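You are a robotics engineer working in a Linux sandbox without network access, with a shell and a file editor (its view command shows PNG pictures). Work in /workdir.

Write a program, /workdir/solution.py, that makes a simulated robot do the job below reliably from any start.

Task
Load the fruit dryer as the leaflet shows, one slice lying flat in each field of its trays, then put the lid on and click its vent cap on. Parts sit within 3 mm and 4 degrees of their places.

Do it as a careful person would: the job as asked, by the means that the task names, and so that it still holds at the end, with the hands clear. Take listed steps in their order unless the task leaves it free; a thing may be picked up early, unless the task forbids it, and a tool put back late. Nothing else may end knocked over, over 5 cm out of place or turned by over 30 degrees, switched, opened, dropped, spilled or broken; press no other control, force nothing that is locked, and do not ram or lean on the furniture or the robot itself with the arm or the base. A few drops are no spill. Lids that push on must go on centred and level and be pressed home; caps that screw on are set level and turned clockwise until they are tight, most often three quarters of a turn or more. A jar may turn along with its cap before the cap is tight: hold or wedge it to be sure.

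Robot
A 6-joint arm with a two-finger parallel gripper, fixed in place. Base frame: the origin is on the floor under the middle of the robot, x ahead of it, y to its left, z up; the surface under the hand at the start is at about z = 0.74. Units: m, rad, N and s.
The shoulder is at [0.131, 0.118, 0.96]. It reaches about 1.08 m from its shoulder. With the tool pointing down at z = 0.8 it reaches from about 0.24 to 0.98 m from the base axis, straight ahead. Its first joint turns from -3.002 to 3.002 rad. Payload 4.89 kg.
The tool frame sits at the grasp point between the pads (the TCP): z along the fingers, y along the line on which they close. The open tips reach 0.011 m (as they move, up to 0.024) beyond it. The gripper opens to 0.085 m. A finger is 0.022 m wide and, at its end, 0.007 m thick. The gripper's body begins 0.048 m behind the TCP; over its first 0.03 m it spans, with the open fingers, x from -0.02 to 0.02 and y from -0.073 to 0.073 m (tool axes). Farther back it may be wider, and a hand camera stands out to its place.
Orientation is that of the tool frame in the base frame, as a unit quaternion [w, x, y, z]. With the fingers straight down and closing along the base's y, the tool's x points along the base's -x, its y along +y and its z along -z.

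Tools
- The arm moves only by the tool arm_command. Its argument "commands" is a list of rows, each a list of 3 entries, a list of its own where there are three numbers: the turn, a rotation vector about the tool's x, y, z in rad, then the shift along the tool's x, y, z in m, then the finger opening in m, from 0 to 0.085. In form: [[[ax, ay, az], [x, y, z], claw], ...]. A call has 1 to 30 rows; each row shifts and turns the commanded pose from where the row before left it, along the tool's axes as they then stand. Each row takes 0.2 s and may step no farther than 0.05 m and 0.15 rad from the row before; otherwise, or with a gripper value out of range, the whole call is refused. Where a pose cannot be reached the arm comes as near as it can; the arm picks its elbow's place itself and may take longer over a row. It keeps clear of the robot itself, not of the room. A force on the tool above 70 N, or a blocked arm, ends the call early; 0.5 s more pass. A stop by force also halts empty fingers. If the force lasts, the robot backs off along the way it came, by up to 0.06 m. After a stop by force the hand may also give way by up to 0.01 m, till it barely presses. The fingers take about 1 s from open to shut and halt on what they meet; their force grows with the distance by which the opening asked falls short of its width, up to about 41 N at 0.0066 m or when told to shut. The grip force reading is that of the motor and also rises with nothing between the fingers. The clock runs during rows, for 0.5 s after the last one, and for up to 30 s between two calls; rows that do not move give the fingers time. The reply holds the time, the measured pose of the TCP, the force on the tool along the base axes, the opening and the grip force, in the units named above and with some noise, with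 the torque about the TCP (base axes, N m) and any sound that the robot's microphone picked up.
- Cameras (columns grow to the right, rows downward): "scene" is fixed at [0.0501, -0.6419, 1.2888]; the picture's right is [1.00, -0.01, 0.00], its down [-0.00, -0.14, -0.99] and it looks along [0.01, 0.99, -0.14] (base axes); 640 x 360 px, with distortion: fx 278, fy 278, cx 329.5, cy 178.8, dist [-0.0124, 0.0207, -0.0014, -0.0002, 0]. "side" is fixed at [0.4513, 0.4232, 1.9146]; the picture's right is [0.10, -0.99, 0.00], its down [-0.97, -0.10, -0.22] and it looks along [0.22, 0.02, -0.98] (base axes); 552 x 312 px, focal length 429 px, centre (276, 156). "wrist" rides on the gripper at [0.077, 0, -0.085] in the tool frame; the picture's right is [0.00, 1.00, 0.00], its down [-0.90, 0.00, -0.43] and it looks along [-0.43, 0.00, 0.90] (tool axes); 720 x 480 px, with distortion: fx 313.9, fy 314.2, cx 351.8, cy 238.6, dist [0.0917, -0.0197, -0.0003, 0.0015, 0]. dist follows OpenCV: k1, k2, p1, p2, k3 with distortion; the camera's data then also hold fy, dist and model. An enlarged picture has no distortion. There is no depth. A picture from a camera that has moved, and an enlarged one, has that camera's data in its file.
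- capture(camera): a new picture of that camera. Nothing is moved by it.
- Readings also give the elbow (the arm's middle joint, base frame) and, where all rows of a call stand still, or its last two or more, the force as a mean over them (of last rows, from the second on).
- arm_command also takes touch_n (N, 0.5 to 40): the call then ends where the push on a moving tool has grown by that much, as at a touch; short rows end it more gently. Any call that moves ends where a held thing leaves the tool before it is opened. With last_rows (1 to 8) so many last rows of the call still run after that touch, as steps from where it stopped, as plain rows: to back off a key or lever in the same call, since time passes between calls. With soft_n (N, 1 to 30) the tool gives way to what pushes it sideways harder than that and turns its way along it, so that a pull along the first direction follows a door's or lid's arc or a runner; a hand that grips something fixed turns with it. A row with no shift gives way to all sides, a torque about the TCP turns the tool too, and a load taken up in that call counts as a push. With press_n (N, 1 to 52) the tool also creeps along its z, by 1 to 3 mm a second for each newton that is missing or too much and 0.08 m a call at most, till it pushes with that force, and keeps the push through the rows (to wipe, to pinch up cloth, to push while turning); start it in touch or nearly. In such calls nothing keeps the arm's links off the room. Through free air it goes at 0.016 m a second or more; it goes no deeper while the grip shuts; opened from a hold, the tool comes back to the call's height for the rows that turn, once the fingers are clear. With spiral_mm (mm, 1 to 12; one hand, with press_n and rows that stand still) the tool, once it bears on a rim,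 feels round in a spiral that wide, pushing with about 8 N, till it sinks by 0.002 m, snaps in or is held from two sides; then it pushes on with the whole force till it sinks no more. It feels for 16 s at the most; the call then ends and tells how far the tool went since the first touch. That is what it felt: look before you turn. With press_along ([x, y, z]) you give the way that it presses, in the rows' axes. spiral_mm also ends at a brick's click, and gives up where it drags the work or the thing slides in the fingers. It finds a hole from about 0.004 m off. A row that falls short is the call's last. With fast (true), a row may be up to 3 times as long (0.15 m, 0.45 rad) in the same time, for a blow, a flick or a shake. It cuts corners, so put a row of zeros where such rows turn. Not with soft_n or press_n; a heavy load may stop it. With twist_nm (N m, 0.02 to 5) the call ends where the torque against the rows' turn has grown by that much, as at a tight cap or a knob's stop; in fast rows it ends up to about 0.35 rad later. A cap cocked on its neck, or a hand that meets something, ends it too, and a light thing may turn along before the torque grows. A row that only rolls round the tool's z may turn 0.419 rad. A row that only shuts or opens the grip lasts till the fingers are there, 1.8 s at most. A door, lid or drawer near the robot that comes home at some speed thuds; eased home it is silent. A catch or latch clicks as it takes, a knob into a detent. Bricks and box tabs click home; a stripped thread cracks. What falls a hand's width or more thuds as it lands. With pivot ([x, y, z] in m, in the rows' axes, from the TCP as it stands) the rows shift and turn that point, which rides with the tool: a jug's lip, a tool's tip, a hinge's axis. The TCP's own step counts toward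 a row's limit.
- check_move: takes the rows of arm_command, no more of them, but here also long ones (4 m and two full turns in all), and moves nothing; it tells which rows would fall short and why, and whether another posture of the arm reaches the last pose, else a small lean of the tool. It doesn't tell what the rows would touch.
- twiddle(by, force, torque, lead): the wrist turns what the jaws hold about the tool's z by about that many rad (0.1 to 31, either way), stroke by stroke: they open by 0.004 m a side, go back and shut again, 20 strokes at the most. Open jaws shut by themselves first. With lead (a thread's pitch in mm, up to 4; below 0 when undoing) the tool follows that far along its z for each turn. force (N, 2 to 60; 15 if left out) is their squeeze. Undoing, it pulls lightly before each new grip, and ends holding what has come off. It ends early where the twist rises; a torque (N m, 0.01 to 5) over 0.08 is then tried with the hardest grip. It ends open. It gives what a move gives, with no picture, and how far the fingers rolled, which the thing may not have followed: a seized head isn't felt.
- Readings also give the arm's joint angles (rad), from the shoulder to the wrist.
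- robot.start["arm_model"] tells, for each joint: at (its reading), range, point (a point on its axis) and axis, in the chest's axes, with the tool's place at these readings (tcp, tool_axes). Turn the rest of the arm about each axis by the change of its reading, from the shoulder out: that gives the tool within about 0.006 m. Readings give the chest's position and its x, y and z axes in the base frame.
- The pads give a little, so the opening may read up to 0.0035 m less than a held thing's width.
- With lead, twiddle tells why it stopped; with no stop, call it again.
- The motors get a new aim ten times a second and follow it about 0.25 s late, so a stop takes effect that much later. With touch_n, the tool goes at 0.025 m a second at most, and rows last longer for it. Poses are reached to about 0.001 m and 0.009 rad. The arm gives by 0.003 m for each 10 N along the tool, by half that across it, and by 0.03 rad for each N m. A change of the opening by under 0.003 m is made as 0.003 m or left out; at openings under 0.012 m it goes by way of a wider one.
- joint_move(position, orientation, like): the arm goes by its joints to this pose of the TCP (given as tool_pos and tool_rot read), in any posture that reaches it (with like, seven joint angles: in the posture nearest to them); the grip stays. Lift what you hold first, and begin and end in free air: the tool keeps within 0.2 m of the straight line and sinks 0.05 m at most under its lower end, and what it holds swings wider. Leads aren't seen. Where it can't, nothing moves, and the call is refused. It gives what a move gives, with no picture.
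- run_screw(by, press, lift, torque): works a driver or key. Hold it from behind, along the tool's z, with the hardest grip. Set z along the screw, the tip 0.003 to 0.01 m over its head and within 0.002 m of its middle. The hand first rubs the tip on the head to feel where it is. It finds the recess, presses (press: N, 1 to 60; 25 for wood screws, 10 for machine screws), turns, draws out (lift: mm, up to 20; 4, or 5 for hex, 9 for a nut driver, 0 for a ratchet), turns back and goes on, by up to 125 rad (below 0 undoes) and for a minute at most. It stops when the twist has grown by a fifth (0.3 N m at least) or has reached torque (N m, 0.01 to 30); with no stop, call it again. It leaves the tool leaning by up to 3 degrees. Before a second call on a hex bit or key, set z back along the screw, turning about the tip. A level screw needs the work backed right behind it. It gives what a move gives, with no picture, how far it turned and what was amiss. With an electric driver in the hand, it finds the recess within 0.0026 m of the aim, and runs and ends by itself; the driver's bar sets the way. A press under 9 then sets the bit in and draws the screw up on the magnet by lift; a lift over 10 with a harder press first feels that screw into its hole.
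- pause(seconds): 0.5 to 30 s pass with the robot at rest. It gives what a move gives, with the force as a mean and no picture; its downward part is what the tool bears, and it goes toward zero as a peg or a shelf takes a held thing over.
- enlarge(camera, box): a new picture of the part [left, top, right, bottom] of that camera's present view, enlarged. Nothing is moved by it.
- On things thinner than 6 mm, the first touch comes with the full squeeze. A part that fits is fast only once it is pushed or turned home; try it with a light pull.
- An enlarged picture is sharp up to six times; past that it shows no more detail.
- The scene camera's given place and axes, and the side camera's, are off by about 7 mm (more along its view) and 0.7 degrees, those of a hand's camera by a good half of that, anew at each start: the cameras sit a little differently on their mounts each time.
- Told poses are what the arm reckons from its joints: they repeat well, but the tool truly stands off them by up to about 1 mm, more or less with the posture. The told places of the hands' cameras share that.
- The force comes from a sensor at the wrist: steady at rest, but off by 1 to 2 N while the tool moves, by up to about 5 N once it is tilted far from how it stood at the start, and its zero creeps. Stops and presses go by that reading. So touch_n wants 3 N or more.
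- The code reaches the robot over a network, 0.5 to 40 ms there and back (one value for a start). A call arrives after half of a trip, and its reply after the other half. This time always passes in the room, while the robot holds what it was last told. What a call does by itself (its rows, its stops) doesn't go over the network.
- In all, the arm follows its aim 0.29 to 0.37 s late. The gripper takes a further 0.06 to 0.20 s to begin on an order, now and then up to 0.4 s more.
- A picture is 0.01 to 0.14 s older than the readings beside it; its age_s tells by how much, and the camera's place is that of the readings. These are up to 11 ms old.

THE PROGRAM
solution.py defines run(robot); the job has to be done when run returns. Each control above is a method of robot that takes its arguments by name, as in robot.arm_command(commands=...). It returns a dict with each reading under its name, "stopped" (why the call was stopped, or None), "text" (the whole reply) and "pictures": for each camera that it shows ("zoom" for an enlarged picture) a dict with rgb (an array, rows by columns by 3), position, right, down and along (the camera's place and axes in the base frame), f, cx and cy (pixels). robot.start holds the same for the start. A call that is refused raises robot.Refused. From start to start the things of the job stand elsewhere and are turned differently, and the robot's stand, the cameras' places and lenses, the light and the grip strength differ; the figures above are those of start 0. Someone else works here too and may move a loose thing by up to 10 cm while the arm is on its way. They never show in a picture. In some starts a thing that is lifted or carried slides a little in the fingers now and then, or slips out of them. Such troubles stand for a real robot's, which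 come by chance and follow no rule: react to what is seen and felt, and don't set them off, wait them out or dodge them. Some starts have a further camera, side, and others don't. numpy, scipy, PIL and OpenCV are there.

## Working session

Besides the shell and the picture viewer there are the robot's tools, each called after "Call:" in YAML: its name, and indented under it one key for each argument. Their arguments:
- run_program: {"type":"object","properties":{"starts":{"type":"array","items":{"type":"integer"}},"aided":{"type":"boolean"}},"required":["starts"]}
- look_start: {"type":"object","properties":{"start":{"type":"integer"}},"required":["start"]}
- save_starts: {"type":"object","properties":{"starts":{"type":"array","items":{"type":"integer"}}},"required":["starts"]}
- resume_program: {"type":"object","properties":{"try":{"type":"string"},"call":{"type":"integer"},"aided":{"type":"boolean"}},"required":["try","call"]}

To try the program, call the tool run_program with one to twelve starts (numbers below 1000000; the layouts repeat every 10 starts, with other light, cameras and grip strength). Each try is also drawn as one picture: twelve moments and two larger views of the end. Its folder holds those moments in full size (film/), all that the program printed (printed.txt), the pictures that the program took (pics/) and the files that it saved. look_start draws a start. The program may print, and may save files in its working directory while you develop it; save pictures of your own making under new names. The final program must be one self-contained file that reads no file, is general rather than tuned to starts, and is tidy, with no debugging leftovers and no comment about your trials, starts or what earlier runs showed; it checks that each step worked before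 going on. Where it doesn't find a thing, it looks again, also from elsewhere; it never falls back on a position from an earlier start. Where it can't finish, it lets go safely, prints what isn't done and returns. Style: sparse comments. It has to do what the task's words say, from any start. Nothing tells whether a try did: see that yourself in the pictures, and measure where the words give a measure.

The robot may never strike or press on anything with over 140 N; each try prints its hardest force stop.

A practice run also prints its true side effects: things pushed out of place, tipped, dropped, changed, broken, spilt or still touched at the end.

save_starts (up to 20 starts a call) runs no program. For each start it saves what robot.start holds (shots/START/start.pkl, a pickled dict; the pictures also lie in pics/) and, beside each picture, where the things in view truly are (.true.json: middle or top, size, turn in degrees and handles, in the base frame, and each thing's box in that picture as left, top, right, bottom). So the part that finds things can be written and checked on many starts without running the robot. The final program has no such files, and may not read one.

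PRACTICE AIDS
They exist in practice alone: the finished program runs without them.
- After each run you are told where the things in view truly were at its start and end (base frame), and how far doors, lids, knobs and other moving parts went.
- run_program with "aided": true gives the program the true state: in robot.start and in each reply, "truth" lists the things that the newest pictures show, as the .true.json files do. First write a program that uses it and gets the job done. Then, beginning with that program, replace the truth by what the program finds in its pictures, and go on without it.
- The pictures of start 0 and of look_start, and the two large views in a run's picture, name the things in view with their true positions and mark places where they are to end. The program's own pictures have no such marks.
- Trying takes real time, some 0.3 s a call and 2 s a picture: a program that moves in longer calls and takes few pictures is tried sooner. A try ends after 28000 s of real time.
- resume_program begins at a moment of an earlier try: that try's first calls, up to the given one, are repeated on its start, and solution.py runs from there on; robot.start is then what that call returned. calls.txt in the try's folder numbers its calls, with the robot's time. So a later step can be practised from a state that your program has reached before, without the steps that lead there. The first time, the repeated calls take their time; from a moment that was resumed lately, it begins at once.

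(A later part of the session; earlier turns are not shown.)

```bash
cd /workdir && cat src/f_bench.py
```

```text
# ---------------------------------------------------------------- the table

CAMERA_AT = np.array([0.077, 0.0, -0.085])
GAZE = np.array([-0.2, 0.0, 0.98])
ANY_YAW = np.arange(0, np.pi, 0.05)


class Bench:
    """Where the hand camera has last seen the dryer and the loose things."""

    def __init__(self, robot, arm):
        self.robot, self.arm = robot, arm
        self.mount, self.balance = np.eye(4), np.ones(3)
        self.table, self.base = 0.74, None
        self.stack, self.laid, self.board = [], [], []
        self.loose = {kind: [] for kind in KINDS}
        self.askew = 0.0

    def seat(self, number):
        """The pose of the part that lies on that many others above the base."""
        return raised(self.base, BASE_HEIGHT + number * TRAY_PITCH)

    @property
    def top(self):
        return self.seat(len(self.stack) - 1)

    def field(self, place):
        return self.top @ level((*place, FLOOR))

    @property
    def cruise(self):
        """A height at which the tool, and what it holds, clears everything."""
        return self.table + BASE_HEIGHT + LIP + len(self.stack) * TRAY_PITCH + 0.055

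    def blocks(self, but=None):
        blocks = [part_block(self.base, BASE_HEIGHT + (len(self.stack) - 1) * TRAY_PITCH)]
        blocks += blocks_of(self.stack[-1], self.top) if self.stack else [part_block(self.base, BASE_HEIGHT + LIP)]
        return blocks + self.board + [block for kind, pose in self.things() if pose is not but
                                      for block in blocks_of(kind, pose)]

    def things(self):
        return self.laid + [(kind, pose) for kind, poses in self.loose.items() for pose in poses]

    def relief(self, margin=0.0):
        return Relief(self.table, self.blocks(), margin)

    def on_stack(self, pose, margin=0.0):
        return clearance(pose[None, :3, 3] * (1, 1, 0), [part_block(self.base, 0)]) < margin

    def lies_free(self, kind, pose):
        """Whether a thing lies flat on the table, or a slice on the board, with room to take it."""
        grounds = [self.table] + [top_of(block) for block in self.board if kind in SLICES]
        others = [block for block in self.blocks() if top_of(block) > pose[2, 3] + 0.005]
        return (tilt_of(pose) < (0.12 if KINDS[kind].radius else 0.04)
                and min(abs(pose[2, 3] - ground) for ground in grounds) < 0.004
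                and clearance(carry(pose, body_of(kind)), others) > (0.005 if KINDS[kind].radius else -0.003))

    def capture(self):
        return {**self.arm.reply, **self.robot.capture(camera='wrist')}

    def look(self):
        return View(self.capture(), self.mount, self.balance)

    def go_to_see(self, point, distance, yaw=0.0, lean=0.0):
        for lean in np.arange(lean, 1.0, 0.05):
            rotation = pointing(yaw + self.askew, lean)
            pose = frame(point - rotation @ (distance * GAZE + CAMERA_AT), rotation)
            if self.arm.reaches(pose):
                break
        self.arm.travel(self.arm.drawn_in(pose), self.cruise)

    def look_at(self, point, distance, yaw=0.0):
        self.go_to_see(point, distance, yaw)
        return self.look()

    def sweep(self):
        """Views of the table all round the robot, those near the dryer first."""
        spots = [(0.8, 0.5), (0.6, 0.25), (0.62, 0.85), (0.92, 0.9), (0.9, 0.15), (0.62, -0.35), (0.9, -0.35)]
        for radius, bearing in spots if self.base is None else spots[:5]:
            yield self.look_at(radius * heading(bearing) + self.table * UP, 0.42, bearing)

    def facing(self):
        """The yaw at which the camera looks across the dryer, away from the robot."""
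        bearing = bearing_of(self.base)
        return bearing + wrap(yaw_of(self.base) + np.pi / 2 - bearing, np.pi)

    def base_in(self, view):
        score, place = view.scan(GRILLE, self.table, count=1)[0]
        if score > 0.6:
            return view.scan(BASE, self.table, ANY_YAW, place[:3, 3], 0.008, count=1)[0][1]
        return None

    def find_base(self):
        self.base = None
        for view in self.sweep():
            self.base = self.base_in(view)
            if self.base is not None:
                return self.calibrate()
        raise Mishap('the dryer is not in sight')

    def calibrate(self):
        """Fits the camera's place on the hand, and the base, to views from several sides."""
        replies, facing = [], self.facing()
        for aside, distance, yaw, lean in ((0, 0.19, 1.3, 0), (0.16, 0.27, 0, 0), (0, 0.26, 0, 0.35),
                                           (-0.16, 0.27, 0, 0), (0, 0.19, -1.3, 0), (0, 0.19, 0, 0), (0, 0.3, 0, 0)):
            self.go_to_see(self.seat(0)[:3, 3] + aside * heading(facing + np.pi / 2), distance, facing + yaw, lean)
            replies.append(self.capture())
        views = [View(reply, np.eye(4), self.balance) for reply in replies]
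        fits = [fit(view, BASE, self.base, np.array([0.01, 0.01, 0.006, 0.02, 0.02, 0.04]), 0.014) for view in views]
        if min(found.support for found in fits) < 0.6:
            raise Mishap('the dryer is not where it was')
        traces = [view.trace(BASE, found.pose, 0.0012)[0] for view, found in zip(views, fits)]

        def misfits(values):
            mount, base = altered(np.eye(4), values[:6]), altered(self.base, values[6:])
            return [view.misfit(trace, base, view.told @ mount) for view, trace in zip(views, traces)]

        leeway = np.r_[[0.005] * 3, [0.015] * 3, [0.02] * 3, 0.0005, 0.0005, 0.1]
        values, _ = solve(lambda values: np.concatenate(misfits(values)), np.zeros(12), leeway, (30, 10, 3, 1, 1, 1))
        if max(np.median(np.abs(errors)) for errors in misfits(values)) > 0.9:
            raise Mishap('the views of the dryer disagree')
        self.mount, self.table = altered(np.eye(4), values[:6]), self.table + values[8]
        self.base = level(self.base[:3, 3] + values[6:9], yaw_of(self.base) + values[11])
        plate = views[-1].colour(carry(self.base, outline(0.016, BASE_HEIGHT, ANY)[:, :3]))
        grey = np.median(plate, axis=0)
        self.balance = self.balance * grey.mean() / grey
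        self.find_knob([View(reply, self.mount, self.balance) for reply in replies])

    def find_knob(self, views):
        front = np.array(list(product(np.arange(-0.1, 0.1, 0.003), [-HALF_WIDTH - 0.008], np.arange(0.012, 0.05, 0.003))))
        sides = [self.base, self.base @ level((0, 0, 0), np.pi)]
        shares = [max(teal(view.colour(carry(side, front))) for view in views
                      if carry(np.linalg.inv(side), view.pose[:3, 3])[1] < 0.2) for side in sides]
        if max(shares) < 0.01:
            raise Mishap('the knob of the dryer is not in sight')
        self.base = sides[np.argmax(shares)]

    def follow_stack(self, view, anywhere=True):
        """Measures the dryer anew by its topmost part. Tells whether the view shows it."""
        kind = self.stack[-1] if self.stack else None
        rise = self.top[2, 3] - self.table if kind else 0.0

        def check(guess):
            if kind:
                return measure(view, kind, guess, LYING)
            found = fit(view, BASE, guess, LYING, 0.0031)
            return found.pose if found.support > 0.7 else None

        pose = check(raised(self.base, rise))
        if pose is None and anywhere:
            guess = view.scan(KINDS[kind].outline, self.table + rise, ANY_YAW, self.base[:3, 3], 0.16, 1)[0][1] \
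                if kind else self.base_in(view)
            pose = None if guess is None else check(alike(guess, self.base))
        if pose is not None:
            self.base = level((*pose[:2, 3], self.table), yaw_of(pose))
        return pose is not None

    def view_stack(self):
        """A view from above that shows the dryer where it now stands."""
        self.arm.opening = OPEN
        for distance, yaw in ((0.24, 0), (0.36, 0), (0.24, 0), (0.3, 0.7), (0.24, 0), (0.3, -0.7), (0.24, 0)):
            before = self.base
            view = self.look_at(raised(self.seat(len(self.stack)), LIP)[:3, 3], distance, self.facing() + yaw)
            if self.follow_stack(view) and apart(before, self.base) < 0.02 and distance < 0.3:
                return view
        raise Mishap('the dryer is not where it was')

    def note(self, view, kind):
        """Brings the loose things of a kind up to date with a view, and lists those in it."""
        round_one, found = KINDS[kind].radius, []
        spacing = 0.03 if round_one else 0.14
        leeway = np.array([0.02, 0.02, 0.01, 0.01, 0.01, 0.2]) if kind in SLICES else LYING
        places = view.scan(KINDS[kind].outline, self.table + 0.01 * (kind in SLICES),
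                           (0.0,) if round_one else ANY_YAW, count=10 if round_one else 4)
        for score, guess in places:
            if score < (0.25 if round_one else 0.3) or kind == 'lid' and roughness(view, guess) > 1.3:
                continue
            pose = measure(view, kind, guess, leeway)
            if kind == 'tray' and pose is not None and slatted(view, pose) < 0.8:
                continue
            if pose is not None and not self.on_stack(pose) and all(apart(pose, other) > spacing for other in found):
                found.append(pose)
        self.loose[kind] = found + [old for old in self.loose[kind] if all(apart(old, new) > spacing for new in found)]
        return found

    def forget(self, kind, pose):
        self.loose[kind] = [other for other in self.loose[kind] if apart(other, pose) > 0.02]

    def survey(self):
        for view in self.sweep():
            for kind in KINDS:
                self.note(view, kind)
        places = [pose[:3, 3] for fruit in SLICES for pose in self.loose[fruit]]
        if places and not self.board:
            height = np.median(places, axis=0)[2] - self.table
            self.board = [Block(level((x, y, self.table), yaw_of(self.base)), 0.05, 0.05, height, 0.01)
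                          for x, y, _ in places]

    def hint(self, kind):
        """Where a loose thing of this kind was last seen, the nearest to the robot."""
        if not self.loose[kind]:
            self.survey()
        if not self.loose[kind]:
            raise Mishap(f'no {kind} is in sight')
        return min(self.loose[kind], key=lambda pose: np.hypot(*pose[:2, 3]))

    def look_again(self, kind, pose):
        self.forget(kind, pose)
        view = self.look_at(pose[:3, 3], 0.36, bearing_of(pose))
        for each in KINDS:
            self.note(view, each)

    def note_laid(self, view):
        """Finds the kind and pose of each slice that lies in the topmost tray."""
        self.laid = []
        for fruit in SLICES:
            for score, guess in view.scan(SLICE_OUTLINES[fruit], self.top[2, 3] + FLOOR,
                                          around=self.base[:3, 3], within=0.13, count=8):
                if score > 0.25 and self.on_stack(guess):
                    pose = measure(view, fruit, guess, LYING)
                    if pose is not None and all(apart(pose, other) > 0.01 for _, other in self.laid):
                        self.laid.append((fruit, pose))

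    def views_round(self, pose):
        point = np.r_[pose[:2, 3], self.table + (self.cruise - self.table) * 0.3]
        for distance, yaw, lean in ((0.33, 1.3, 0.3), (0.33, 0, 0.3), (0.33, -1.3, 0.3), (0.33, 0, -0.2)):
            self.go_to_see(point, distance, bearing_of(pose) + yaw, lean)
            yield self.look()

    def find_stray(self, kind, near):
        """The pose, however it is tilted, of a thing that was lost near there."""
        for swept in (False, True, False):
            if not swept:
                views = list(self.views_round(near))
                self.follow_stack(views[-1], anywhere=False)
            found, sure = Hunt(list(self.sweep()) if swept else views, kind, self.things(), self.relief(-0.002)).run(near)
            if sure and not swept and apart(found, near) < 0.15:
                return found
            near = found if sure or swept else near
        raise Mishap(f'the {kind} is not in sight')
```

```bash
cd /workdir && cat src/g_job.py
```

```text
# ---------------------------------------------------------------- the hand

HELD = {'tray': np.array([0.005, 0.003, 0.004, 0.08, 0.08, 0.05]),
        'lid': np.array([0.005, 0.003, 0.004, 0.08, 0.08, 0.05]),
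        'cap': np.array([0.005, 0.003, 0.004, 0.002, 0.002, 0.05]),
        **dict.fromkeys(SLICES, np.array([0.005, 0.005, 0.0002, 0.08, 0.08, 0.05]))}
MARGIN = 0.0015
LEANS = (-0.95, 0.3)


def upright(pose):
    """The same place and tilt, without any yaw."""
    axis = np.cross(UP, pose[:3, 2])
    return frame(pose[:3, 3], turn(axis * tilt_of(pose) / (np.linalg.norm(axis) + 1e-12)))


def grasp(kind, thing, yaw, lean):
    """The tool's pose that holds a thing, its finger tips just clear of what lies under them."""
    shape, rotation = KINDS[kind], pointing(yaw, lean)
    tips = shape.floor + MARGIN + 0.011 * abs(np.sin(lean))
    back = tip_length(shape.thickness) - (shape.contact - tips) / np.cos(lean)
    return upright(thing) @ frame(shape.contact * UP - back * rotation[:, 2], rotation)


def pinch(kind, thing, yaw, lean, aside, depth):
    """The tool's pose that holds a round thing, the tips that deep past the middle of its rim."""
    shape, rotation = KINDS[kind], pointing(yaw, lean)
    offset = rotation @ (aside, 0, depth - tip_length(shape.thickness))
    return upright(thing) @ frame(shape.height / 2 * UP + offset, rotation)


class Hand:
    """Takes, carries and sets down one thing at a time, and keeps note of one that went astray."""

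    def __init__(self, arm, bench):
        self.arm, self.bench = arm, bench
        self.held = self.hold = self.stray = None
        self.origins = {kind: [] for kind in KINDS}

    @property
    def load(self):
        return self.arm.pose @ self.hold

    def holding(self):
        """Whether the thing is between the fingers. A slice is gripped too lightly to feel."""
        if self.held not in SLICES:
            return abs(self.arm.width - KINDS[self.held].thickness) < (0.0015 if self.held == 'tray' else 0.004)
        view = self.bench.look()
        face = view.project(carry(self.load, rings((0.012, 0.016), [SLICE_HEIGHT / 2])))
        return view.sample(np.float32(view.coloured(self.held)), face).mean() > 0.3

    def roomiest(self, kind, poses, blocks, enough):
        """The index of the first pose within reach that leaves the hand enough room, else of the roomiest."""
        shape, options = KINDS[kind], []
        hand = hand_points(shape.thickness + 2 * shape.play)
        leaflet = Block(level(self.bench.base[:3, 3], self.bench.facing()) @ level((0.33, 0, 0)), 0.2, 1.0, 0.35)
        for index, pose in enumerate(poses):
            if self.arm.reaches(pose, raised(pose, 0.06)):
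                near = [block for block in blocks if apart(block.pose, pose) < 0.3] + [leaflet]
                options.append((min(clearance(carry(pose, hand), near), enough), -index))
                if options[-1][0] == enough:
                    break
        return -max(options)[1] if options else None

    def choose_grasp(self, kind, thing, postures):
        blocks = [block for block in self.bench.blocks(but=thing) if top_of(block) > thing[2, 3] + 0.005]
        index = self.roomiest(kind, [grasp(kind, thing, *posture) for posture in postures], blocks, 0.005)
        return None if index is None else postures[index]

    def hover(self, kind, pose):
        shape = KINDS[kind]
        self.arm.opening = shape.thickness + 2 * shape.play
        self.arm.travel(self.arm.drawn_in(raised(pose, 0.05 if shape.radius else 0.1)), self.bench.cruise)

    def close_on(self, kind, thing):
        self.arm.grip(KINDS[kind].thickness if kind in SLICES else 0.0)
        self.held, self.hold = kind, np.linalg.inv(self.arm.pose) @ thing
        self.hold[1, 3] = 0

    def take(self, kind, thing, postures):
        """Grips a loose thing where a last look shows it. Tells the pose that it has there."""
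        arm, bench, shape = self.arm, self.bench, KINDS[kind]
        posture = self.choose_grasp(kind, thing, postures)
        if posture is None:
            bench.forget(kind, thing)
            raise Mishap(f'the {kind} is out of reach')
        yaw, lean = posture
        self.hover(kind, grasp(kind, thing, yaw, lean))
        view = bench.look()
        seen = measure(view, kind, thing, np.array([0.02, 0.02, 0.005, 0.01, 0.01, 0.1]), 0.01)
        bench.forget(kind, thing)
        self.origins[kind].insert(0, level(thing[:3, 3], yaw_of(thing)))
        self.stray = kind, thing
        if seen is None:
            raise Mishap(f'the {kind} is not where it was')
        if not shape.radius:
            yaw += wrap(yaw_of(seen) - yaw_of(thing))
        thing = level(seen[:3, 3], yaw if shape.radius else yaw_of(seen))
        pose = grasp(kind, thing, yaw, lean)
        if not shape.radius:
            arm.move(raised(pose, 0.04))
        if arm.lower(pose, 0.011 if kind in SLICES else 0.0) > 0.003:
            raise Mishap(f'the fingers met something above the {kind}')
        if kind in SLICES:
            # The finger tips have felt the height that the slice lies at, which places it along the line of sight.
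            ground = carry(arm.pose, hand_points(arm.width))[:, 2].min() if arm.reply['stopped'] else seen[2, 3]
            sight = seen[:3, 3] + SLICE_HEIGHT * UP - view.pose[:3, 3]
            thing = shifted(thing, sight * (ground - seen[2, 3]) / sight[2])
            arm.move(grasp(kind, thing, yaw, lean), step=0.004)
        elif arm.reply['stopped']:
            arm.move(raised(arm.aim, MARGIN))
        self.close_on(kind, thing)
        try:
            self.check_hold()
        except Mishap:
            self.held = None
            raise
        return thing

    def check_hold(self):
        """Measures how the thing lies in the fingers, and returns the view with it blanked out."""
        kind, view, expected = self.held, self.bench.look(), self.load
        seen = measure(view, kind, expected, HELD[kind], 0.01, kind in SLICES)
        if seen is None or (apart(seen, expected) > 0.005 if kind in SLICES else not self.holding()):
            raise Mishap(f'the {kind} does not lie in the fingers as it should')
        if KINDS[kind].radius:
            view.hide(carry(seen, body_of(kind)))
        if kind not in SLICES:
            self.hold = np.linalg.inv(view.tool) @ seen
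        return view

    def route(self, goal):
        """Poses that lead to above the goal, no higher than the hand and its load have to go."""
        arm, relief = self.arm, self.bench.relief(0.02)
        body = np.vstack([hand_points(arm.width), carry(self.hold, body_of(self.held))])
        line = [arm.aim] + arm.line(arm.aim, goal, 0.015)
        needs = np.array([pose[2, 3] + relief.depth(carry(pose, body)).max() + 0.016 for pose in line])
        heights = np.minimum(np.maximum.accumulate(needs), np.maximum.accumulate(needs[::-1])[::-1])
        heights = heights.max() - (heights.max() - np.maximum(heights[:-1], heights[1:])) // 0.02 * 0.02
        path = []
        for height, legs in groupby(range(len(heights)), heights.__getitem__):
            legs = list(legs)
            path += [at_height(line[index], height) for index in (legs[0], legs[-1] + 1)]
        return [arm.drawn_in(pose) for pose in path]

    def carry_over(self, goal, check):
        """Brings the tool above the goal; where the load seems to slip, it is checked first."""
        for _ in range(6):
            if self.arm.move(*self.route(goal), step=0.03):
                return
            if not self.arm.felt_slip:
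                break
            check()
        raise Mishap(f'the {self.held} could not be carried: {self.arm.reply["stopped"]}')

    def carry_to(self, target):
        self.carry_over(target @ np.linalg.inv(self.hold), self.check_hold)
        return self.check_hold()

    def lower_onto(self, target, beyond):
        """Lowers the held thing until it bears. Tells the height left over."""
        for _ in range(4):
            short = self.arm.lower(target @ np.linalg.inv(self.hold), beyond)
            if not self.arm.felt_slip or short < 0.001:
                break
            self.check_hold()
        return short

    def release(self, gap):
        self.arm.grip(KINDS[self.held].thickness + gap)
        self.held = self.stray = None
        self.arm.lift(0.035)

    def set_down(self, target):
        soft = self.held in SLICES
        if self.lower_onto(target, 0.001 if soft else 0.004) > 0.003:
            raise Mishap(f'the {self.held} caught on something')
        self.release(0.0047 if soft else 0.014)

    def resting_pose(self):
        """The tool's pose that lays the held thing, as level as may be, on a free place that one came from."""
        kind, blocks = self.held, self.bench.blocks()
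        body, below = body_of(kind), level((*self.load[:2, 3], self.bench.table), yaw_of(self.load))
        home = max(self.origins[kind] + [below],
                   key=lambda pose: min(clearance(carry(raised(pose, 0.008), body), blocks), 0.003))
        if not KINDS[kind].radius:
            return alike(home, self.load) @ np.linalg.inv(self.hold)
        lean = np.clip(np.arctan2(-self.hold[0, 2], -self.hold[2, 2]), *LEANS)
        middle = carry(self.hold, KINDS[kind].height / 2 * UP)
        points = np.vstack([carry(self.hold, body), hand_points(self.arm.width)])
        yaw, poses = yaw_of(self.arm.aim) + np.pi, []
        for turned in sorted(np.arange(-12, 12) * np.pi / 12, key=abs):
            rotation = pointing(yaw + turned, lean)
            pose = frame(home[:3, 3] - rotation @ middle, rotation)
            poses.append(raised(pose, home[2, 3] - carry(pose, points)[:, 2].min()))
        index = self.roomiest(kind, poses, [block for block in blocks if top_of(block) > home[2, 3] + 0.005], 0.005)
        if index is None:
            raise Mishap(f'there is no place for the {kind}')
        return poses[index]

    def put_back(self):
        def check():
            if not self.holding():
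                raise Mishap(f'the {kind} slipped out of the fingers')

        kind, pose = self.held, self.resting_pose()
        self.carry_over(pose, check)
        for _ in range(4):
            self.arm.lower(pose, 0.001 if kind in SLICES else 0.01)
            if not self.arm.felt_slip:
                break
        place = self.load
        self.release(0.014)
        self.stray = kind, place

    def let_go(self):
        """Puts back what the hand holds, or else sets it down where it is, and lifts the hand clear."""
        arm, bench = self.arm, self.bench
        try:
            if self.held and self.holding():
                self.put_back()
        except Mishap:
            if self.holding():
                arm.lower(raised(arm.aim, bench.relief().depth(carry(self.load, body_of(self.held))).max()), 0.005)
        if self.held:
            self.stray, self.held = (self.held, self.load), None
        if arm.opening < 0.06 and arm.aim[2, 3] < bench.cruise:
            arm.grip(max(arm.width + 0.005, 0.013))
        arm.lift(max(bench.cruise - arm.aim[2, 3], 0))
        arm.grip(OPEN)

    def pick_up(self, kind, thing, random):
        """Grips a thing that lies askew or on others, and puts it back where it came from."""
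        shape, options = KINDS[kind], []
        if shape.radius:
            for yaw, lean, aside, depth in product(np.arange(24) * np.pi / 12, np.arange(-15, 15) * 0.2,
                                                   (0, 0.006, -0.006), (0.007, 0.0025)):
                if kind == 'cap' or abs(lean) < 2:
                    left = abs(lean - np.clip(lean, *LEANS))
                    cost = 3 * left + 0.5 * abs(lean) + 60 * abs(aside) - 60 * depth
                    options.append((cost, pinch(kind, thing, yaw, lean, aside, depth)))
        else:
            own = yaw_of(np.linalg.inv(upright(thing)) @ thing)
            for yaw, lean in product(np.arange(0, 6, np.pi if kind == 'tray' else np.pi / 2), np.arange(-3, 3) * 0.15):
                options.append((2 * abs(lean), grasp(kind, thing, own + yaw, lean)))
        options = [(cost + np.arccos(-pose[2, 2]) + random.uniform(0, 0.3), pose)
                   for cost, pose in options if pose[2, 2] < -0.5]
        poses = [pose for _, pose in sorted(options, key=lambda option: option[0])]
        table = Block(level((*thing[:2, 3], self.bench.table)), 1.0, 1.0, 0.0)
        index = self.roomiest(kind, poses, self.bench.blocks() + [table], 0.002)
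        if index is None:
            raise Mishap(f'the {kind} is out of reach')
        self.hover(kind, poses[index])
        self.arm.move(raised(poses[index], 0.04))
        if self.arm.lower(poses[index]) > 0.005:
            raise Mishap(f'the fingers met something above the {kind}')
        self.close_on(kind, thing)
        if not self.holding():
            self.held = None
            raise Mishap(f'the fingers missed the {kind}')
        self.put_back()


# ---------------------------------------------------------------- the job

STEPS = ['find the dryer', 'set the first tray', 'fill it', 'set the second tray', 'fill it',
         'put the lid on', 'put the cap on', 'click the cap home']


class Job:
    def __init__(self, robot):
        self.arm = Arm(robot)
        self.bench = Bench(robot, self.arm)
        self.hand = Hand(self.arm, self.bench)
        self.random = np.random.default_rng(0)
        self.done, self.nudges, self.pressed = 0, 0, False

    def advance(self):
        """Looks at how things stand, and does what comes next."""
        bench = self.bench
        if not self.done:
            bench.find_base()
            bench.survey()
            self.done = 1
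        elif self.hand.stray:
            self.recover(*self.hand.stray)
        else:
            view, parts = bench.view_stack(), len(bench.stack)
            if 'lid' in bench.stack:
                self.close_vent(view)
            elif not parts or self.fill(view, LEAFLET[parts - 1]):
                self.done = 2 * parts + 1
                self.stack_up('tray' if parts < len(LEAFLET) else 'lid')

    def recover(self, kind, near):
        """Finds a thing that went astray, and brings it to lie flat and free again."""
        bench, hand, shape = self.bench, self.hand, KINDS[kind]
        hand.stray = None
        thing = bench.find_stray(kind, near)
        if not shape.radius and self.seated(kind, thing):
            return self.add_to_stack(kind)
        if bench.on_stack(thing):
            if kind in SLICES and self.slide_home(kind, thing):
                return
            if kind == 'cap' and apart(thing, bench.top) < 0.003 and tilt_of(thing) < 0.1:
                return
        elif bench.lies_free(kind, thing):
            return bench.loose[kind].append(level(thing[:3, 3], yaw_of(thing)))
        hand.stray = kind, thing
        hand.pick_up(kind, thing, self.random)

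    def slide_home(self, fruit, piece):
        bench = self.bench
        field = min(map(bench.field, BACK_ROW + FRONT_ROW), key=lambda field: apart(field, piece))
        if self.nudges > 2 or tilt_of(piece) > 0.7 or any(apart(field, other) < 0.02 for _, other in bench.laid):
            self.nudges = 0
            return False
        if apart(piece, field) < 0.004 and tilt_of(piece) < 0.06:
            self.nudges = 0
            return True
        self.nudges += 1
        self.hand.stray = fruit, piece
        self.nudge(fruit, piece, field)
        return True

    def seated(self, kind, pose):
        seat = self.bench.seat(len(self.bench.stack))
        return abs(pose[2, 3] - seat[2, 3]) < 0.002 and tilt_of(pose) < 0.015 and apart(pose, seat) < 0.01

    def add_to_stack(self, kind):
        self.bench.stack.append(kind)
        self.bench.laid = []
        self.done += 1

    def postures(self, kind, thing, leans=(0.0, 0.1, 0.2)):
        """Yaws and leans for a tray or the lid, the same on the table as on the dryer."""
        seat, postures = self.bench.seat(len(self.bench.stack)), []
        for lean, side in product(leans, (0, 1)):
            turned = (np.pi / 2 if kind == 'lid' else np.pi) + side * np.pi
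            pose = grasp(kind, seat, yaw_of(seat) + turned, lean)
            if self.arm.reaches(pose, raised(pose, 0.03)):
                postures.append((yaw_of(alike(thing, seat)) + turned, lean))
        return postures

    def draw_near(self, tray):
        """Pulls a tray by its near wall to a free place where the hand reaches its middle."""
        arm, bench = self.arm, self.bench
        seen = measure(bench.look_at(tray[:3, 3], 0.3, bearing_of(tray)), 'tray', tray, LYING, 0.01)
        bench.forget('tray', tray)
        self.hand.stray = 'tray', tray
        if seen is None:
            raise Mishap('the tray is not where it was')
        blocks = [block for block in bench.blocks() if top_of(block) > bench.table + 0.005]
        rim = carry(seen, outline(0, 0, ANY)[::3, :3])
        shifts = [np.array([x, y, 0]) for x, y in product(np.arange(-0.3, 0.1, 0.01), repeat=2)]
        for shift in sorted(shifts, key=np.linalg.norm):
            goal = shifted(seen, shift)
            poses = [raised(grasp('tray', goal, *posture), 0.13) for posture in self.postures('tray', goal, [0])]
            if any(map(arm.reaches, poses)) and all(clearance(rim + share * shift, blocks) > 0.008 * share
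                                                    for share in np.linspace(1, 0.1, 10)):
                break
        else:
            raise Mishap('there is no room to draw the tray near')
        wall = HALF_WIDTH - WALL_WIDTH / 2
        poses = [grasp('tray', seen @ level((x, y, 0.002)), yaw_of(seen) + side, lean) for lean, x, y, side in
                 product((0, 0.15, -0.15, 0.3, -0.3), (0.06, -0.06, 0.085, -0.085), (wall, -wall), (0, np.pi))]
        poses = [pose for pose in poses if arm.reaches(shifted(pose, shift))]
        index = self.hand.roomiest('tray', poses, blocks, 0.005)
        if index is None:
            raise Mishap('the tray is out of reach')
        arm.opening = 0.025
        arm.travel(raised(poses[index], 0.05), bench.cruise)
        if arm.lower(poses[index]) > 0.004:
            raise Mishap('the fingers met something above the tray')
        arm.grip(0.0)
        if abs(arm.width - WALL_WIDTH) > 0.003:
            raise Mishap('the fingers missed the tray')
        arm.move(shifted(poses[index], shift), step=0.015)
        arm.grip(0.025)
        self.hand.stray = None
        bench.loose['tray'].append(goal)
        return goal

    def stack_up(self, kind):
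        """Sets a tray or the lid on the dryer."""
        bench, hand = self.bench, self.hand
        thing = bench.hint(kind)
        if kind == 'tray' and hand.choose_grasp(kind, thing, self.postures(kind, thing)) is None:
            thing = self.draw_near(thing)
        thing = hand.take(kind, thing, self.postures(kind, thing))
        seat = alike(bench.seat(len(bench.stack)), thing)
        hand.carry_to(seat)
        hand.set_down(seat)
        hand.stray = kind, seat
        seen = measure(bench.look_at(raised(seat, TRAY_PITCH)[:3, 3], 0.24, bench.facing()), kind, seat, LOOSE)
        if seen is None or not self.seated(kind, seen):
            raise Mishap(f'the {kind} is not seated')
        hand.stray = None
        self.add_to_stack(kind)

    def field_posture(self, fruit, field):
        """The diagonal of a field along which the fingers fit, and the lean that reaches it."""
        yaw = bearing_of(field) + wrap(yaw_of(field) + np.pi / 4 - bearing_of(field), np.pi / 2)
        for lean in np.arange(0, 0.5, 0.04):
            if self.arm.reaches(raised(grasp(fruit, field, yaw, lean), 0.05)):
                return yaw, lean
        raise Mishap('a field of the tray is out of reach')

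    def lay(self, fruit, place):
        """Lays a slice in a field of the topmost tray."""
        bench, hand = self.bench, self.hand
        yaw, lean = self.field_posture(fruit, bench.field(place))
        turns = sorted(np.arange(-7, 8) * 0.25, key=abs)
        hand.take(fruit, bench.hint(fruit), [(yaw + bench.askew + each, lean) for each in turns])
        bench.follow_stack(hand.carry_to(level(bench.field(place)[:3, 3], yaw)))
        field = bench.field(place)
        hand.set_down(level(field[:3, 3], yaw + wrap(yaw_of(field) + np.pi / 4 - yaw, np.pi / 2)))
        bench.laid.append((fruit, field))

    def nudge(self, fruit, piece, field):
        """Slides a slice to the middle of its field with the finger tips on its top."""
        arm = self.arm
        rotation = pointing(*self.field_posture(fruit, field))
        top = carry(piece, SLICE_HEIGHT * UP)
        tips = top + (0.011 * abs(rotation[2, 0]) + 0.02 * np.sin(tilt_of(piece))) * UP
        pose = frame(tips - tip_length(0.028) * rotation[:, 2], rotation)
        shift = (field[:3, 3] - top) * (1, 1, 0)
        arm.opening = 0.028
        arm.travel(raised(pose, 0.03), self.bench.cruise)
        if abs(arm.lower(pose, 0.006)) < 0.005:
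            if tilt_of(piece) < 0.04 and piece[2, 3] < field[2, 3] + 0.002:
                arm.move(raised(arm.aim, -0.0006), shifted(raised(arm.aim, -0.0006), shift), step=0.001)
            else:
                arm.move(shifted(arm.aim, shift), step=0.001, press_n=3.0)
        arm.lift(0.04)

    def fill(self, view, wanted):
        """Does the next thing that the topmost tray needs. Tells whether it needed nothing."""
        bench, vacant = self.bench, dict(wanted)
        bench.note_laid(view)
        for fruit, piece in bench.laid:
            place = min(wanted, key=lambda place: apart(piece, bench.field(place)))
            if apart(piece, bench.field(place)) > 0.0018:
                self.nudge(fruit, piece, bench.field(place))
                return False
            if vacant.pop(place, None) != fruit:
                bench.laid = [entry for entry in bench.laid if entry[1] is not piece]
                self.hand.stray = fruit, piece
                self.hand.pick_up(fruit, piece, self.random)
                return False
        for place, fruit in product(vacant, set(wanted.values())):
            floor = view.project(carry(bench.field(place), rings((0.012, 0.02, 0.027), [SLICE_HEIGHT])))
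            if view.sample(np.float32(view.coloured(fruit)), floor).mean() > 0.3:
                self.hand.stray = fruit, bench.field(place)
                raise Mishap(f'a slice of {fruit} does not lie flat')
        if vacant:
            place = max(vacant, key=lambda place: apart(bench.field(place), bench.hint(vacant[place])))
            self.lay(vacant[place], place)
        return not vacant

    def close_vent(self, view):
        bench = self.bench
        cap = measure(view, 'cap', raised(bench.top, GLASS_TOP + 0.002), HELD['cap'])
        if cap is None or apart(cap, bench.top) > 0.003:
            self.done, self.pressed = STEPS.index('put the cap on'), False
            self.put_cap()
        elif not self.pressed:
            self.done = STEPS.index('click the cap home')
            self.press_cap()
        else:
            self.done = len(STEPS)

    def put_cap(self):
        arm, bench, hand = self.arm, self.bench, self.hand
        cap = bench.hint('cap')
        # Far out, the hand leans with its camera on top, clear of the table.
        postures = [(bearing_of(cap) + aside + np.pi * (lean > 0.3), -lean if lean > 0.3 else lean)
                    for lean in np.arange(0, 1.15, 0.05) for aside in (0, 0.15, -0.15, 0.3, -0.3)]
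        cap = hand.take('cap', cap, postures)
        neck = level(raised(bench.top, GLASS_TOP)[:3, 3], yaw_of(cap) + bearing_of(bench.top) - bearing_of(cap))
        hand.carry_to(neck)
        hand.lower_onto(raised(neck, NECK_TOP - GLASS_TOP), 0.008)
        if hand.holding():
            arm.feel_in(8)
        if 'snap' not in arm.reply['text'] and not (hand.holding() and hand.load[2, 3] < neck[2, 3] + 0.008):
            raise Mishap('the cap did not go onto the neck')
        hand.release(0.016)

    def press_cap(self):
        arm, bench = self.arm, self.bench
        height = GLASS_TOP + CAP_HEIGHT + 0.002 + tip_length(0.012)
        pose = frame(bench.top[:3, 3] + height * UP, pointing(bench.facing()))
        arm.opening = 0.012
        arm.travel(raised(pose, 0.03), bench.cruise)
        arm.lower(pose, 0.004)
        arm.move(raised(arm.aim, -0.015), step=0.0005, touch_n=28)
        short = arm.pose[2, 3] - pose[2, 3]
        arm.lift(0.04)
        if short > 0.003:
            raise Mishap('the cap does not go home')
        self.pressed = True


def run(robot):
    job, best, idle = Job(robot), (0, 0), 0
    while job.done < len(STEPS) and idle < 25:
        try:
            job.advance()
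        except (Mishap, robot.Refused) as mishap:
            print(f'Looking again: {mishap}')
            job.hand.let_go()
            job.bench.askew = job.random.uniform(-0.25, 0.25)
        progress = job.done, len(job.bench.laid)
        best, idle = max(best, progress), 0 if progress > best else idle + 1
    if job.done < len(STEPS):
        job.hand.let_go()
        print('Not done: ' + ', '.join(STEPS[job.done:]))
    else:
        print('The dryer is loaded and closed.')
```

```bash
cd /workdir && cat dbg.py build.py dv.py lg.py hl.py res.py; ls; ls tries 2>/dev/null | tail
```

```text
# ======== debugging wrapper
import pickle as _pk, time as _tm, functools as _ft, traceback as _tb
_LOG = open('log.txt', 'w')
def _ps(p):
    if isinstance(p, Fit): return f'{_ps(p.pose)} sup {p.support:.2f} sp {p.spread*1e3:.2f}'
    if isinstance(p, np.ndarray) and p.shape == (4, 4): return f'[{p[0,3]:.4f} {p[1,3]:.4f} {p[2,3]:.4f} y{np.degrees(yaw_of(p)):.1f} t{np.degrees(tilt_of(p)):.1f}]'
    if isinstance(p, np.ndarray): return str(p.round(4).tolist()) if p.size < 7 else '~'
    if isinstance(p, (list, tuple)): return '(' + ' '.join(map(_ps, p[:3])) + ')'
    if isinstance(p, (float, np.floating)): return f'{p:.4f}'
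    if isinstance(p, View): return f'V{getattr(p, "n", "")}'
    if isinstance(p, (Job, Bench, Arm, Hand, Hunt, Relief, dict, np.random.Generator)) or callable(p) or hasattr(p, '__next__'): return ''
    return str(p)
_D = [0]; _N = dict(pic=0, call=0)
def _log(*a): print('  ' * _D[0] + ' '.join(map(str, a)), file=_LOG, flush=True)
def _wrap(f, enter=True):
    @_ft.wraps(f)
    def g(*a, **k):
        head = f.__name__ + ' ' + ' '.join(map(_ps, a))
        if enter: _log('>', head)
        _D[0] += 1
        try: r = f(*a, **k)
        except Exception as e:
            _D[0] -= 1; _log('!', f.__name__, repr(e)); raise
        _D[0] -= 1
        if r is not None or not enter: _log('<', f.__name__ if enter else head, '=', _ps(r))
        return r
    return g
for _c, _skip in ((Job, ('postures', 'advance', 'field_posture', 'seated')), (Hand, ('roomiest', 'route', 'hover', 'carry_over', 'choose_grasp')), (Bench, ('seat', 'blocks', 'on_stack', 'capture', 'look', 'go_to_see', 'look_at', 'sweep', 'facing', 'forget', 'field', 'things', 'relief', 'views_round', 'hint', 'note'))):
    for _n, _f in list(vars(_c).items()):
        if callable(_f) and not _n.startswith('_') and _n not in _skip: setattr(_c, _n, _wrap(_f))
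Arm.lower = _wrap(Arm.lower, False)
_fit = fit
def fit(view, model, guess, leeway, reach=0.006):
    r = _fit(view, model, guess, leeway, reach)
    if r.support > 0.35 or _D[0] < 4: _log('fit', _ps(view), len(model), _ps(guess), '->', _ps(r))
    return r
_hinit, _hrun = Hunt.__init__, Hunt.run
def _hi(self, views, kind, things, relief):
    _hinit(self, views, kind, things, relief); self.things = things
def _hr(self, near):
    t = _tm.process_time(); r = _hrun(self, near); ns = [v.n for v in self.views]
    m = np.array([self.marks(r[0][None], i) for i in range(len(ns))])[..., 0]
    _pk.dump(dict(ns=ns, kind=self.kind, things=self.things, blocks=_B[0], near=near, found=r), open(f'h{ns[0]:03d}.pkl', 'wb'))
    c = carry(r[0], UP * {'tray': 0.0165, 'lid': 0.018}.get(self.kind, self.shape.height / 2))
    T = [(np.linalg.norm(x['centre'] - c), x['centre'], x['tilt']) for x in _T[0] if self.kind in x['name']]
    _log('HUNT', self.kind, ns, _ps(r[0]), r[1], 'marks', m.T.round(2).tolist(), 'truth', _ps(min(T)) if T else '', 'cpu', round(_tm.process_time() - t))
    return r
Hunt.__init__, Hunt.run = _hi, _hr
_B, _T = [None], [[]]
_rinit = Relief.__init__
def _ri(self, table, blocks, margin=0.0):
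    _rinit(self, table, blocks, margin); _B[0] = (table, [tuple(b) for b in blocks], margin)
Relief.__init__ = _ri
_vinit = View.__init__
def _vi(self, reply, mount, balance):
    _vinit(self, reply, mount, balance); self.n = reply.get('n')
    _pk.dump((mount, balance), open(f'm{self.n:03d}.pkl', 'wb'))
View.__init__ = _vi
_KNOWN = ('time_s', 'tool_pos', 'tool_rot', 'ft_force', 'moment', 'width', 'gripper_force', 'joint angles', 'elbow', 'chest position', 'chest axes', 'joints allow', 'mean force')
class _Spy:
    def __init__(s, r): s.r = r; s.start = r.start; s.Refused = r.Refused; s.last = r.start; s.truth = {}
    def __getattr__(s, name):
        def call(**k):
            r = getattr(s.r, name)(**k); _N['call'] += 1
            if name == 'capture':
                _N['pic'] += 1; r['n'] = _N['pic']; _T[0] = r.get('truth') or []
                d = {**{k: v for k, v in s.last.items() if k != 'pictures'}, **r}
                p = dict(d['pictures']['wrist']); p['rgb'] = cv2.imencode('.png', p['rgb'])[1]; d['pictures'] = {'wrist': p}
                _pk.dump(d, open(f'p{r["n"]:03d}.pkl', 'wb'))
                _log(f'#{_N["call"]} PIC {r["n"]}')
            else:
                s.last = r
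                extra = [l for l in r['text'].split('\n') if not l.startswith(_KNOWN)]
                _log(f'#{_N["call"]} t{r["time_s"]} n{len(k.get("commands", []))}', r['tool_pos'], 'F', r['ft_force'], 'w', r['width'], r['gripper_force'], *[e[:110] for e in extra])
            return r
        return call
_run = run
def run(robot):
    t = _tm.time()
    try: _run(_Spy(robot))
    except Exception: _log(_tb.format_exc()); print(_tb.format_exc()[-600:])
    print('calls', _N, 'real', round(_tm.time() - t), 'cpu', round(_tm.process_time()))
import sys,glob
src=''.join(open(f).read() for f in sorted(glob.glob('src/[a-y]_*.py'))).rstrip()+'\n'
open('core.py','w').write(src)
extra=''.join(open(f).read() for f in sys.argv[1:])
open('solution.py','w').write(src+extra)
import pickle,time,glob,json,sys
from core import *
import core
np.set_printoptions(precision=4,suppress=True,linewidth=200)
def xview(run,n,mount=None):
    d=pickle.load(open(f'runs/{run}/x_{n}.pkl','rb')); r=dict(d['read']); r['pictures']={'wrist':d['pic']}
    for k in ('tool_pos','tool_rot','width'):
        if k not in r: r[k]=d['last'][k]
    if mount is None: c=np.load('c0.npy'); mount=frame(c[:3],turn(c[3:6]))
    return View(r,mount,np.ones(3))
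def draw(v,items=(),k=1):
    im=np.clip(v.rgb*255*1.2,0,255).astype(np.uint8).copy()
    im[cv2.morphologyEx(v.clear,cv2.MORPH_GRADIENT,np.ones((2,2)))>0]=(0,120,255)
    im=cv2.resize(im,None,fx=k,fy=k,interpolation=cv2.INTER_CUBIC)
    for model,pose in items:
        for p in v.project(carry(pose,model[:,:3])): cv2.circle(im,tuple(((p+.5)*k-.5).round().astype(int)),0,(255,0,0),-1)
        t,_=v.trace(model,pose,0.0012)
        for p,e in zip(t.pixels,v.misfit(t,pose)): cv2.circle(im,tuple(((p+.5)*k-.5).round().astype(int)),1,(0,255,0) if abs(e)<1 else (255,0,255),-1)
    return im
def sheet(ims,cols=2,w=720,out='v/a.png'):
    ims=[cv2.resize(i,(w,w*i.shape[0]//i.shape[1]),interpolation=cv2.INTER_AREA) for i in ims]
    while len(ims)%cols: ims.append(np.zeros_like(ims[0]))
    cv2.imwrite(out,np.vstack([np.hstack(ims[i:i+cols]) for i in range(0,len(ims),cols)])[...,::-1])
def ps(p): return f'[{p[0,3]:.4f} {p[1,3]:.4f} {p[2,3]:.4f} yaw {np.degrees(yaw_of(p)):.2f} tilt {np.degrees(tilt_of(p)):.2f}]'
def fs(f): return f'{ps(f.pose)} sup {f.support:.2f} sp {f.spread*1e3:.2f}'
def rdir(run):
    run,_,s=str(run).partition('/')
    return glob.glob(f'runs/{int(run):03d}_start{s or "*"}')[0]
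def reply(run,n):
    d=pickle.load(open(f'{rdir(run)}/p{n:03d}.pkl','rb')); p=d['pictures']['wrist']; p['rgb']=cv2.imdecode(p['rgb'],1); return d
def pview(run,n,mb=None):
    d=reply(run,n); m,b=mb or pickle.load(open(f'{rdir(run)}/m{n:03d}.pkl','rb'))
    v=View(d,m,b); v.truth=d.get('truth'); v.n=n; return v
def raw(run,n):
    im=reply(run,n)['pictures']['wrist']['rgb'].copy(); cv2.putText(im,f'{run}:{n}',(5,470),0,0.8,(255,255,0),2); return im
import sys,re
from dv import rdir
run=sys.argv[1]; back=int(sys.argv[2]) if len(sys.argv)>2 else 8; which=[int(x) for x in sys.argv[3:]]
L=[l for l in open(rdir(run)+'/log.txt').read().split('\n') if 'choose_grasp' not in l and 'hint' not in l and ' PIC ' not in l]
k=0
for i,l in enumerate(L):
    if l.strip().startswith('!') and not L[i-1].strip().startswith('!'):
        if not which or k in which:
            print('---',run,k)
            for x in L[max(i-back,0):i+1]:
                x=re.sub(r'; the commanded pose.*','',x.strip()); x=x.replace('stopped in ','').replace('the force on the tool changed by as much as was asked','TOUCH').replace(', ',' ')
                print(x[:150])
        k+=1
import sys,re
from dv import rdir
pat=sys.argv[2] if len(sys.argv)>2 else 'HUNT|^! |> nudge|> pick_up|> put_back|heard|left the tool'
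last=''
for l in open(rdir(sys.argv[1])+'/log.txt'):
    l=l.strip()
    if re.search(pat,l) and not (l.startswith('!') and last.startswith('!')):
        print(re.sub(r'; the commanded pose.*','',l).replace(', ',' ').replace('the force on the tool changed by as much as was asked','TOUCH')[:int(sys.argv[3]) if len(sys.argv)>3 else 230])
    last=l
"""Checks the last truth of each aided try against the leaflet."""
import sys,glob,os,re
from dv import *
for d in sorted(glob.glob(f'runs/{int(sys.argv[1]):03d}_start*')):
    L=open(d+'/log.txt').read()
    print(d,'hunts',L.count('HUNT'),'nudges',L.count('> nudge'),'snaps',L.count('heard: snap'),'thuds',L.count('thud'),'left',L.count('left the tool'))
build.py
c0.npy
core.py
dbg.py
dbg_survey.py
dev.py
dv.py
hl.py
lg.py
lib0.py
mont.py
pics
pics.py
res.py
runs
shots
solution.py
src
src_v1
start0
t1.py
t10.py
t11.py
t12.py
t13.py
t14.py
t15.py
t16.py
t17.py
t18.py
t19.py
t2.py
t3.py
t4.py
t5.py
t6.py
t7.py
t8.py
t9.py
tr.py
v
x_cap.py
x_end.py
x_grip.py
```

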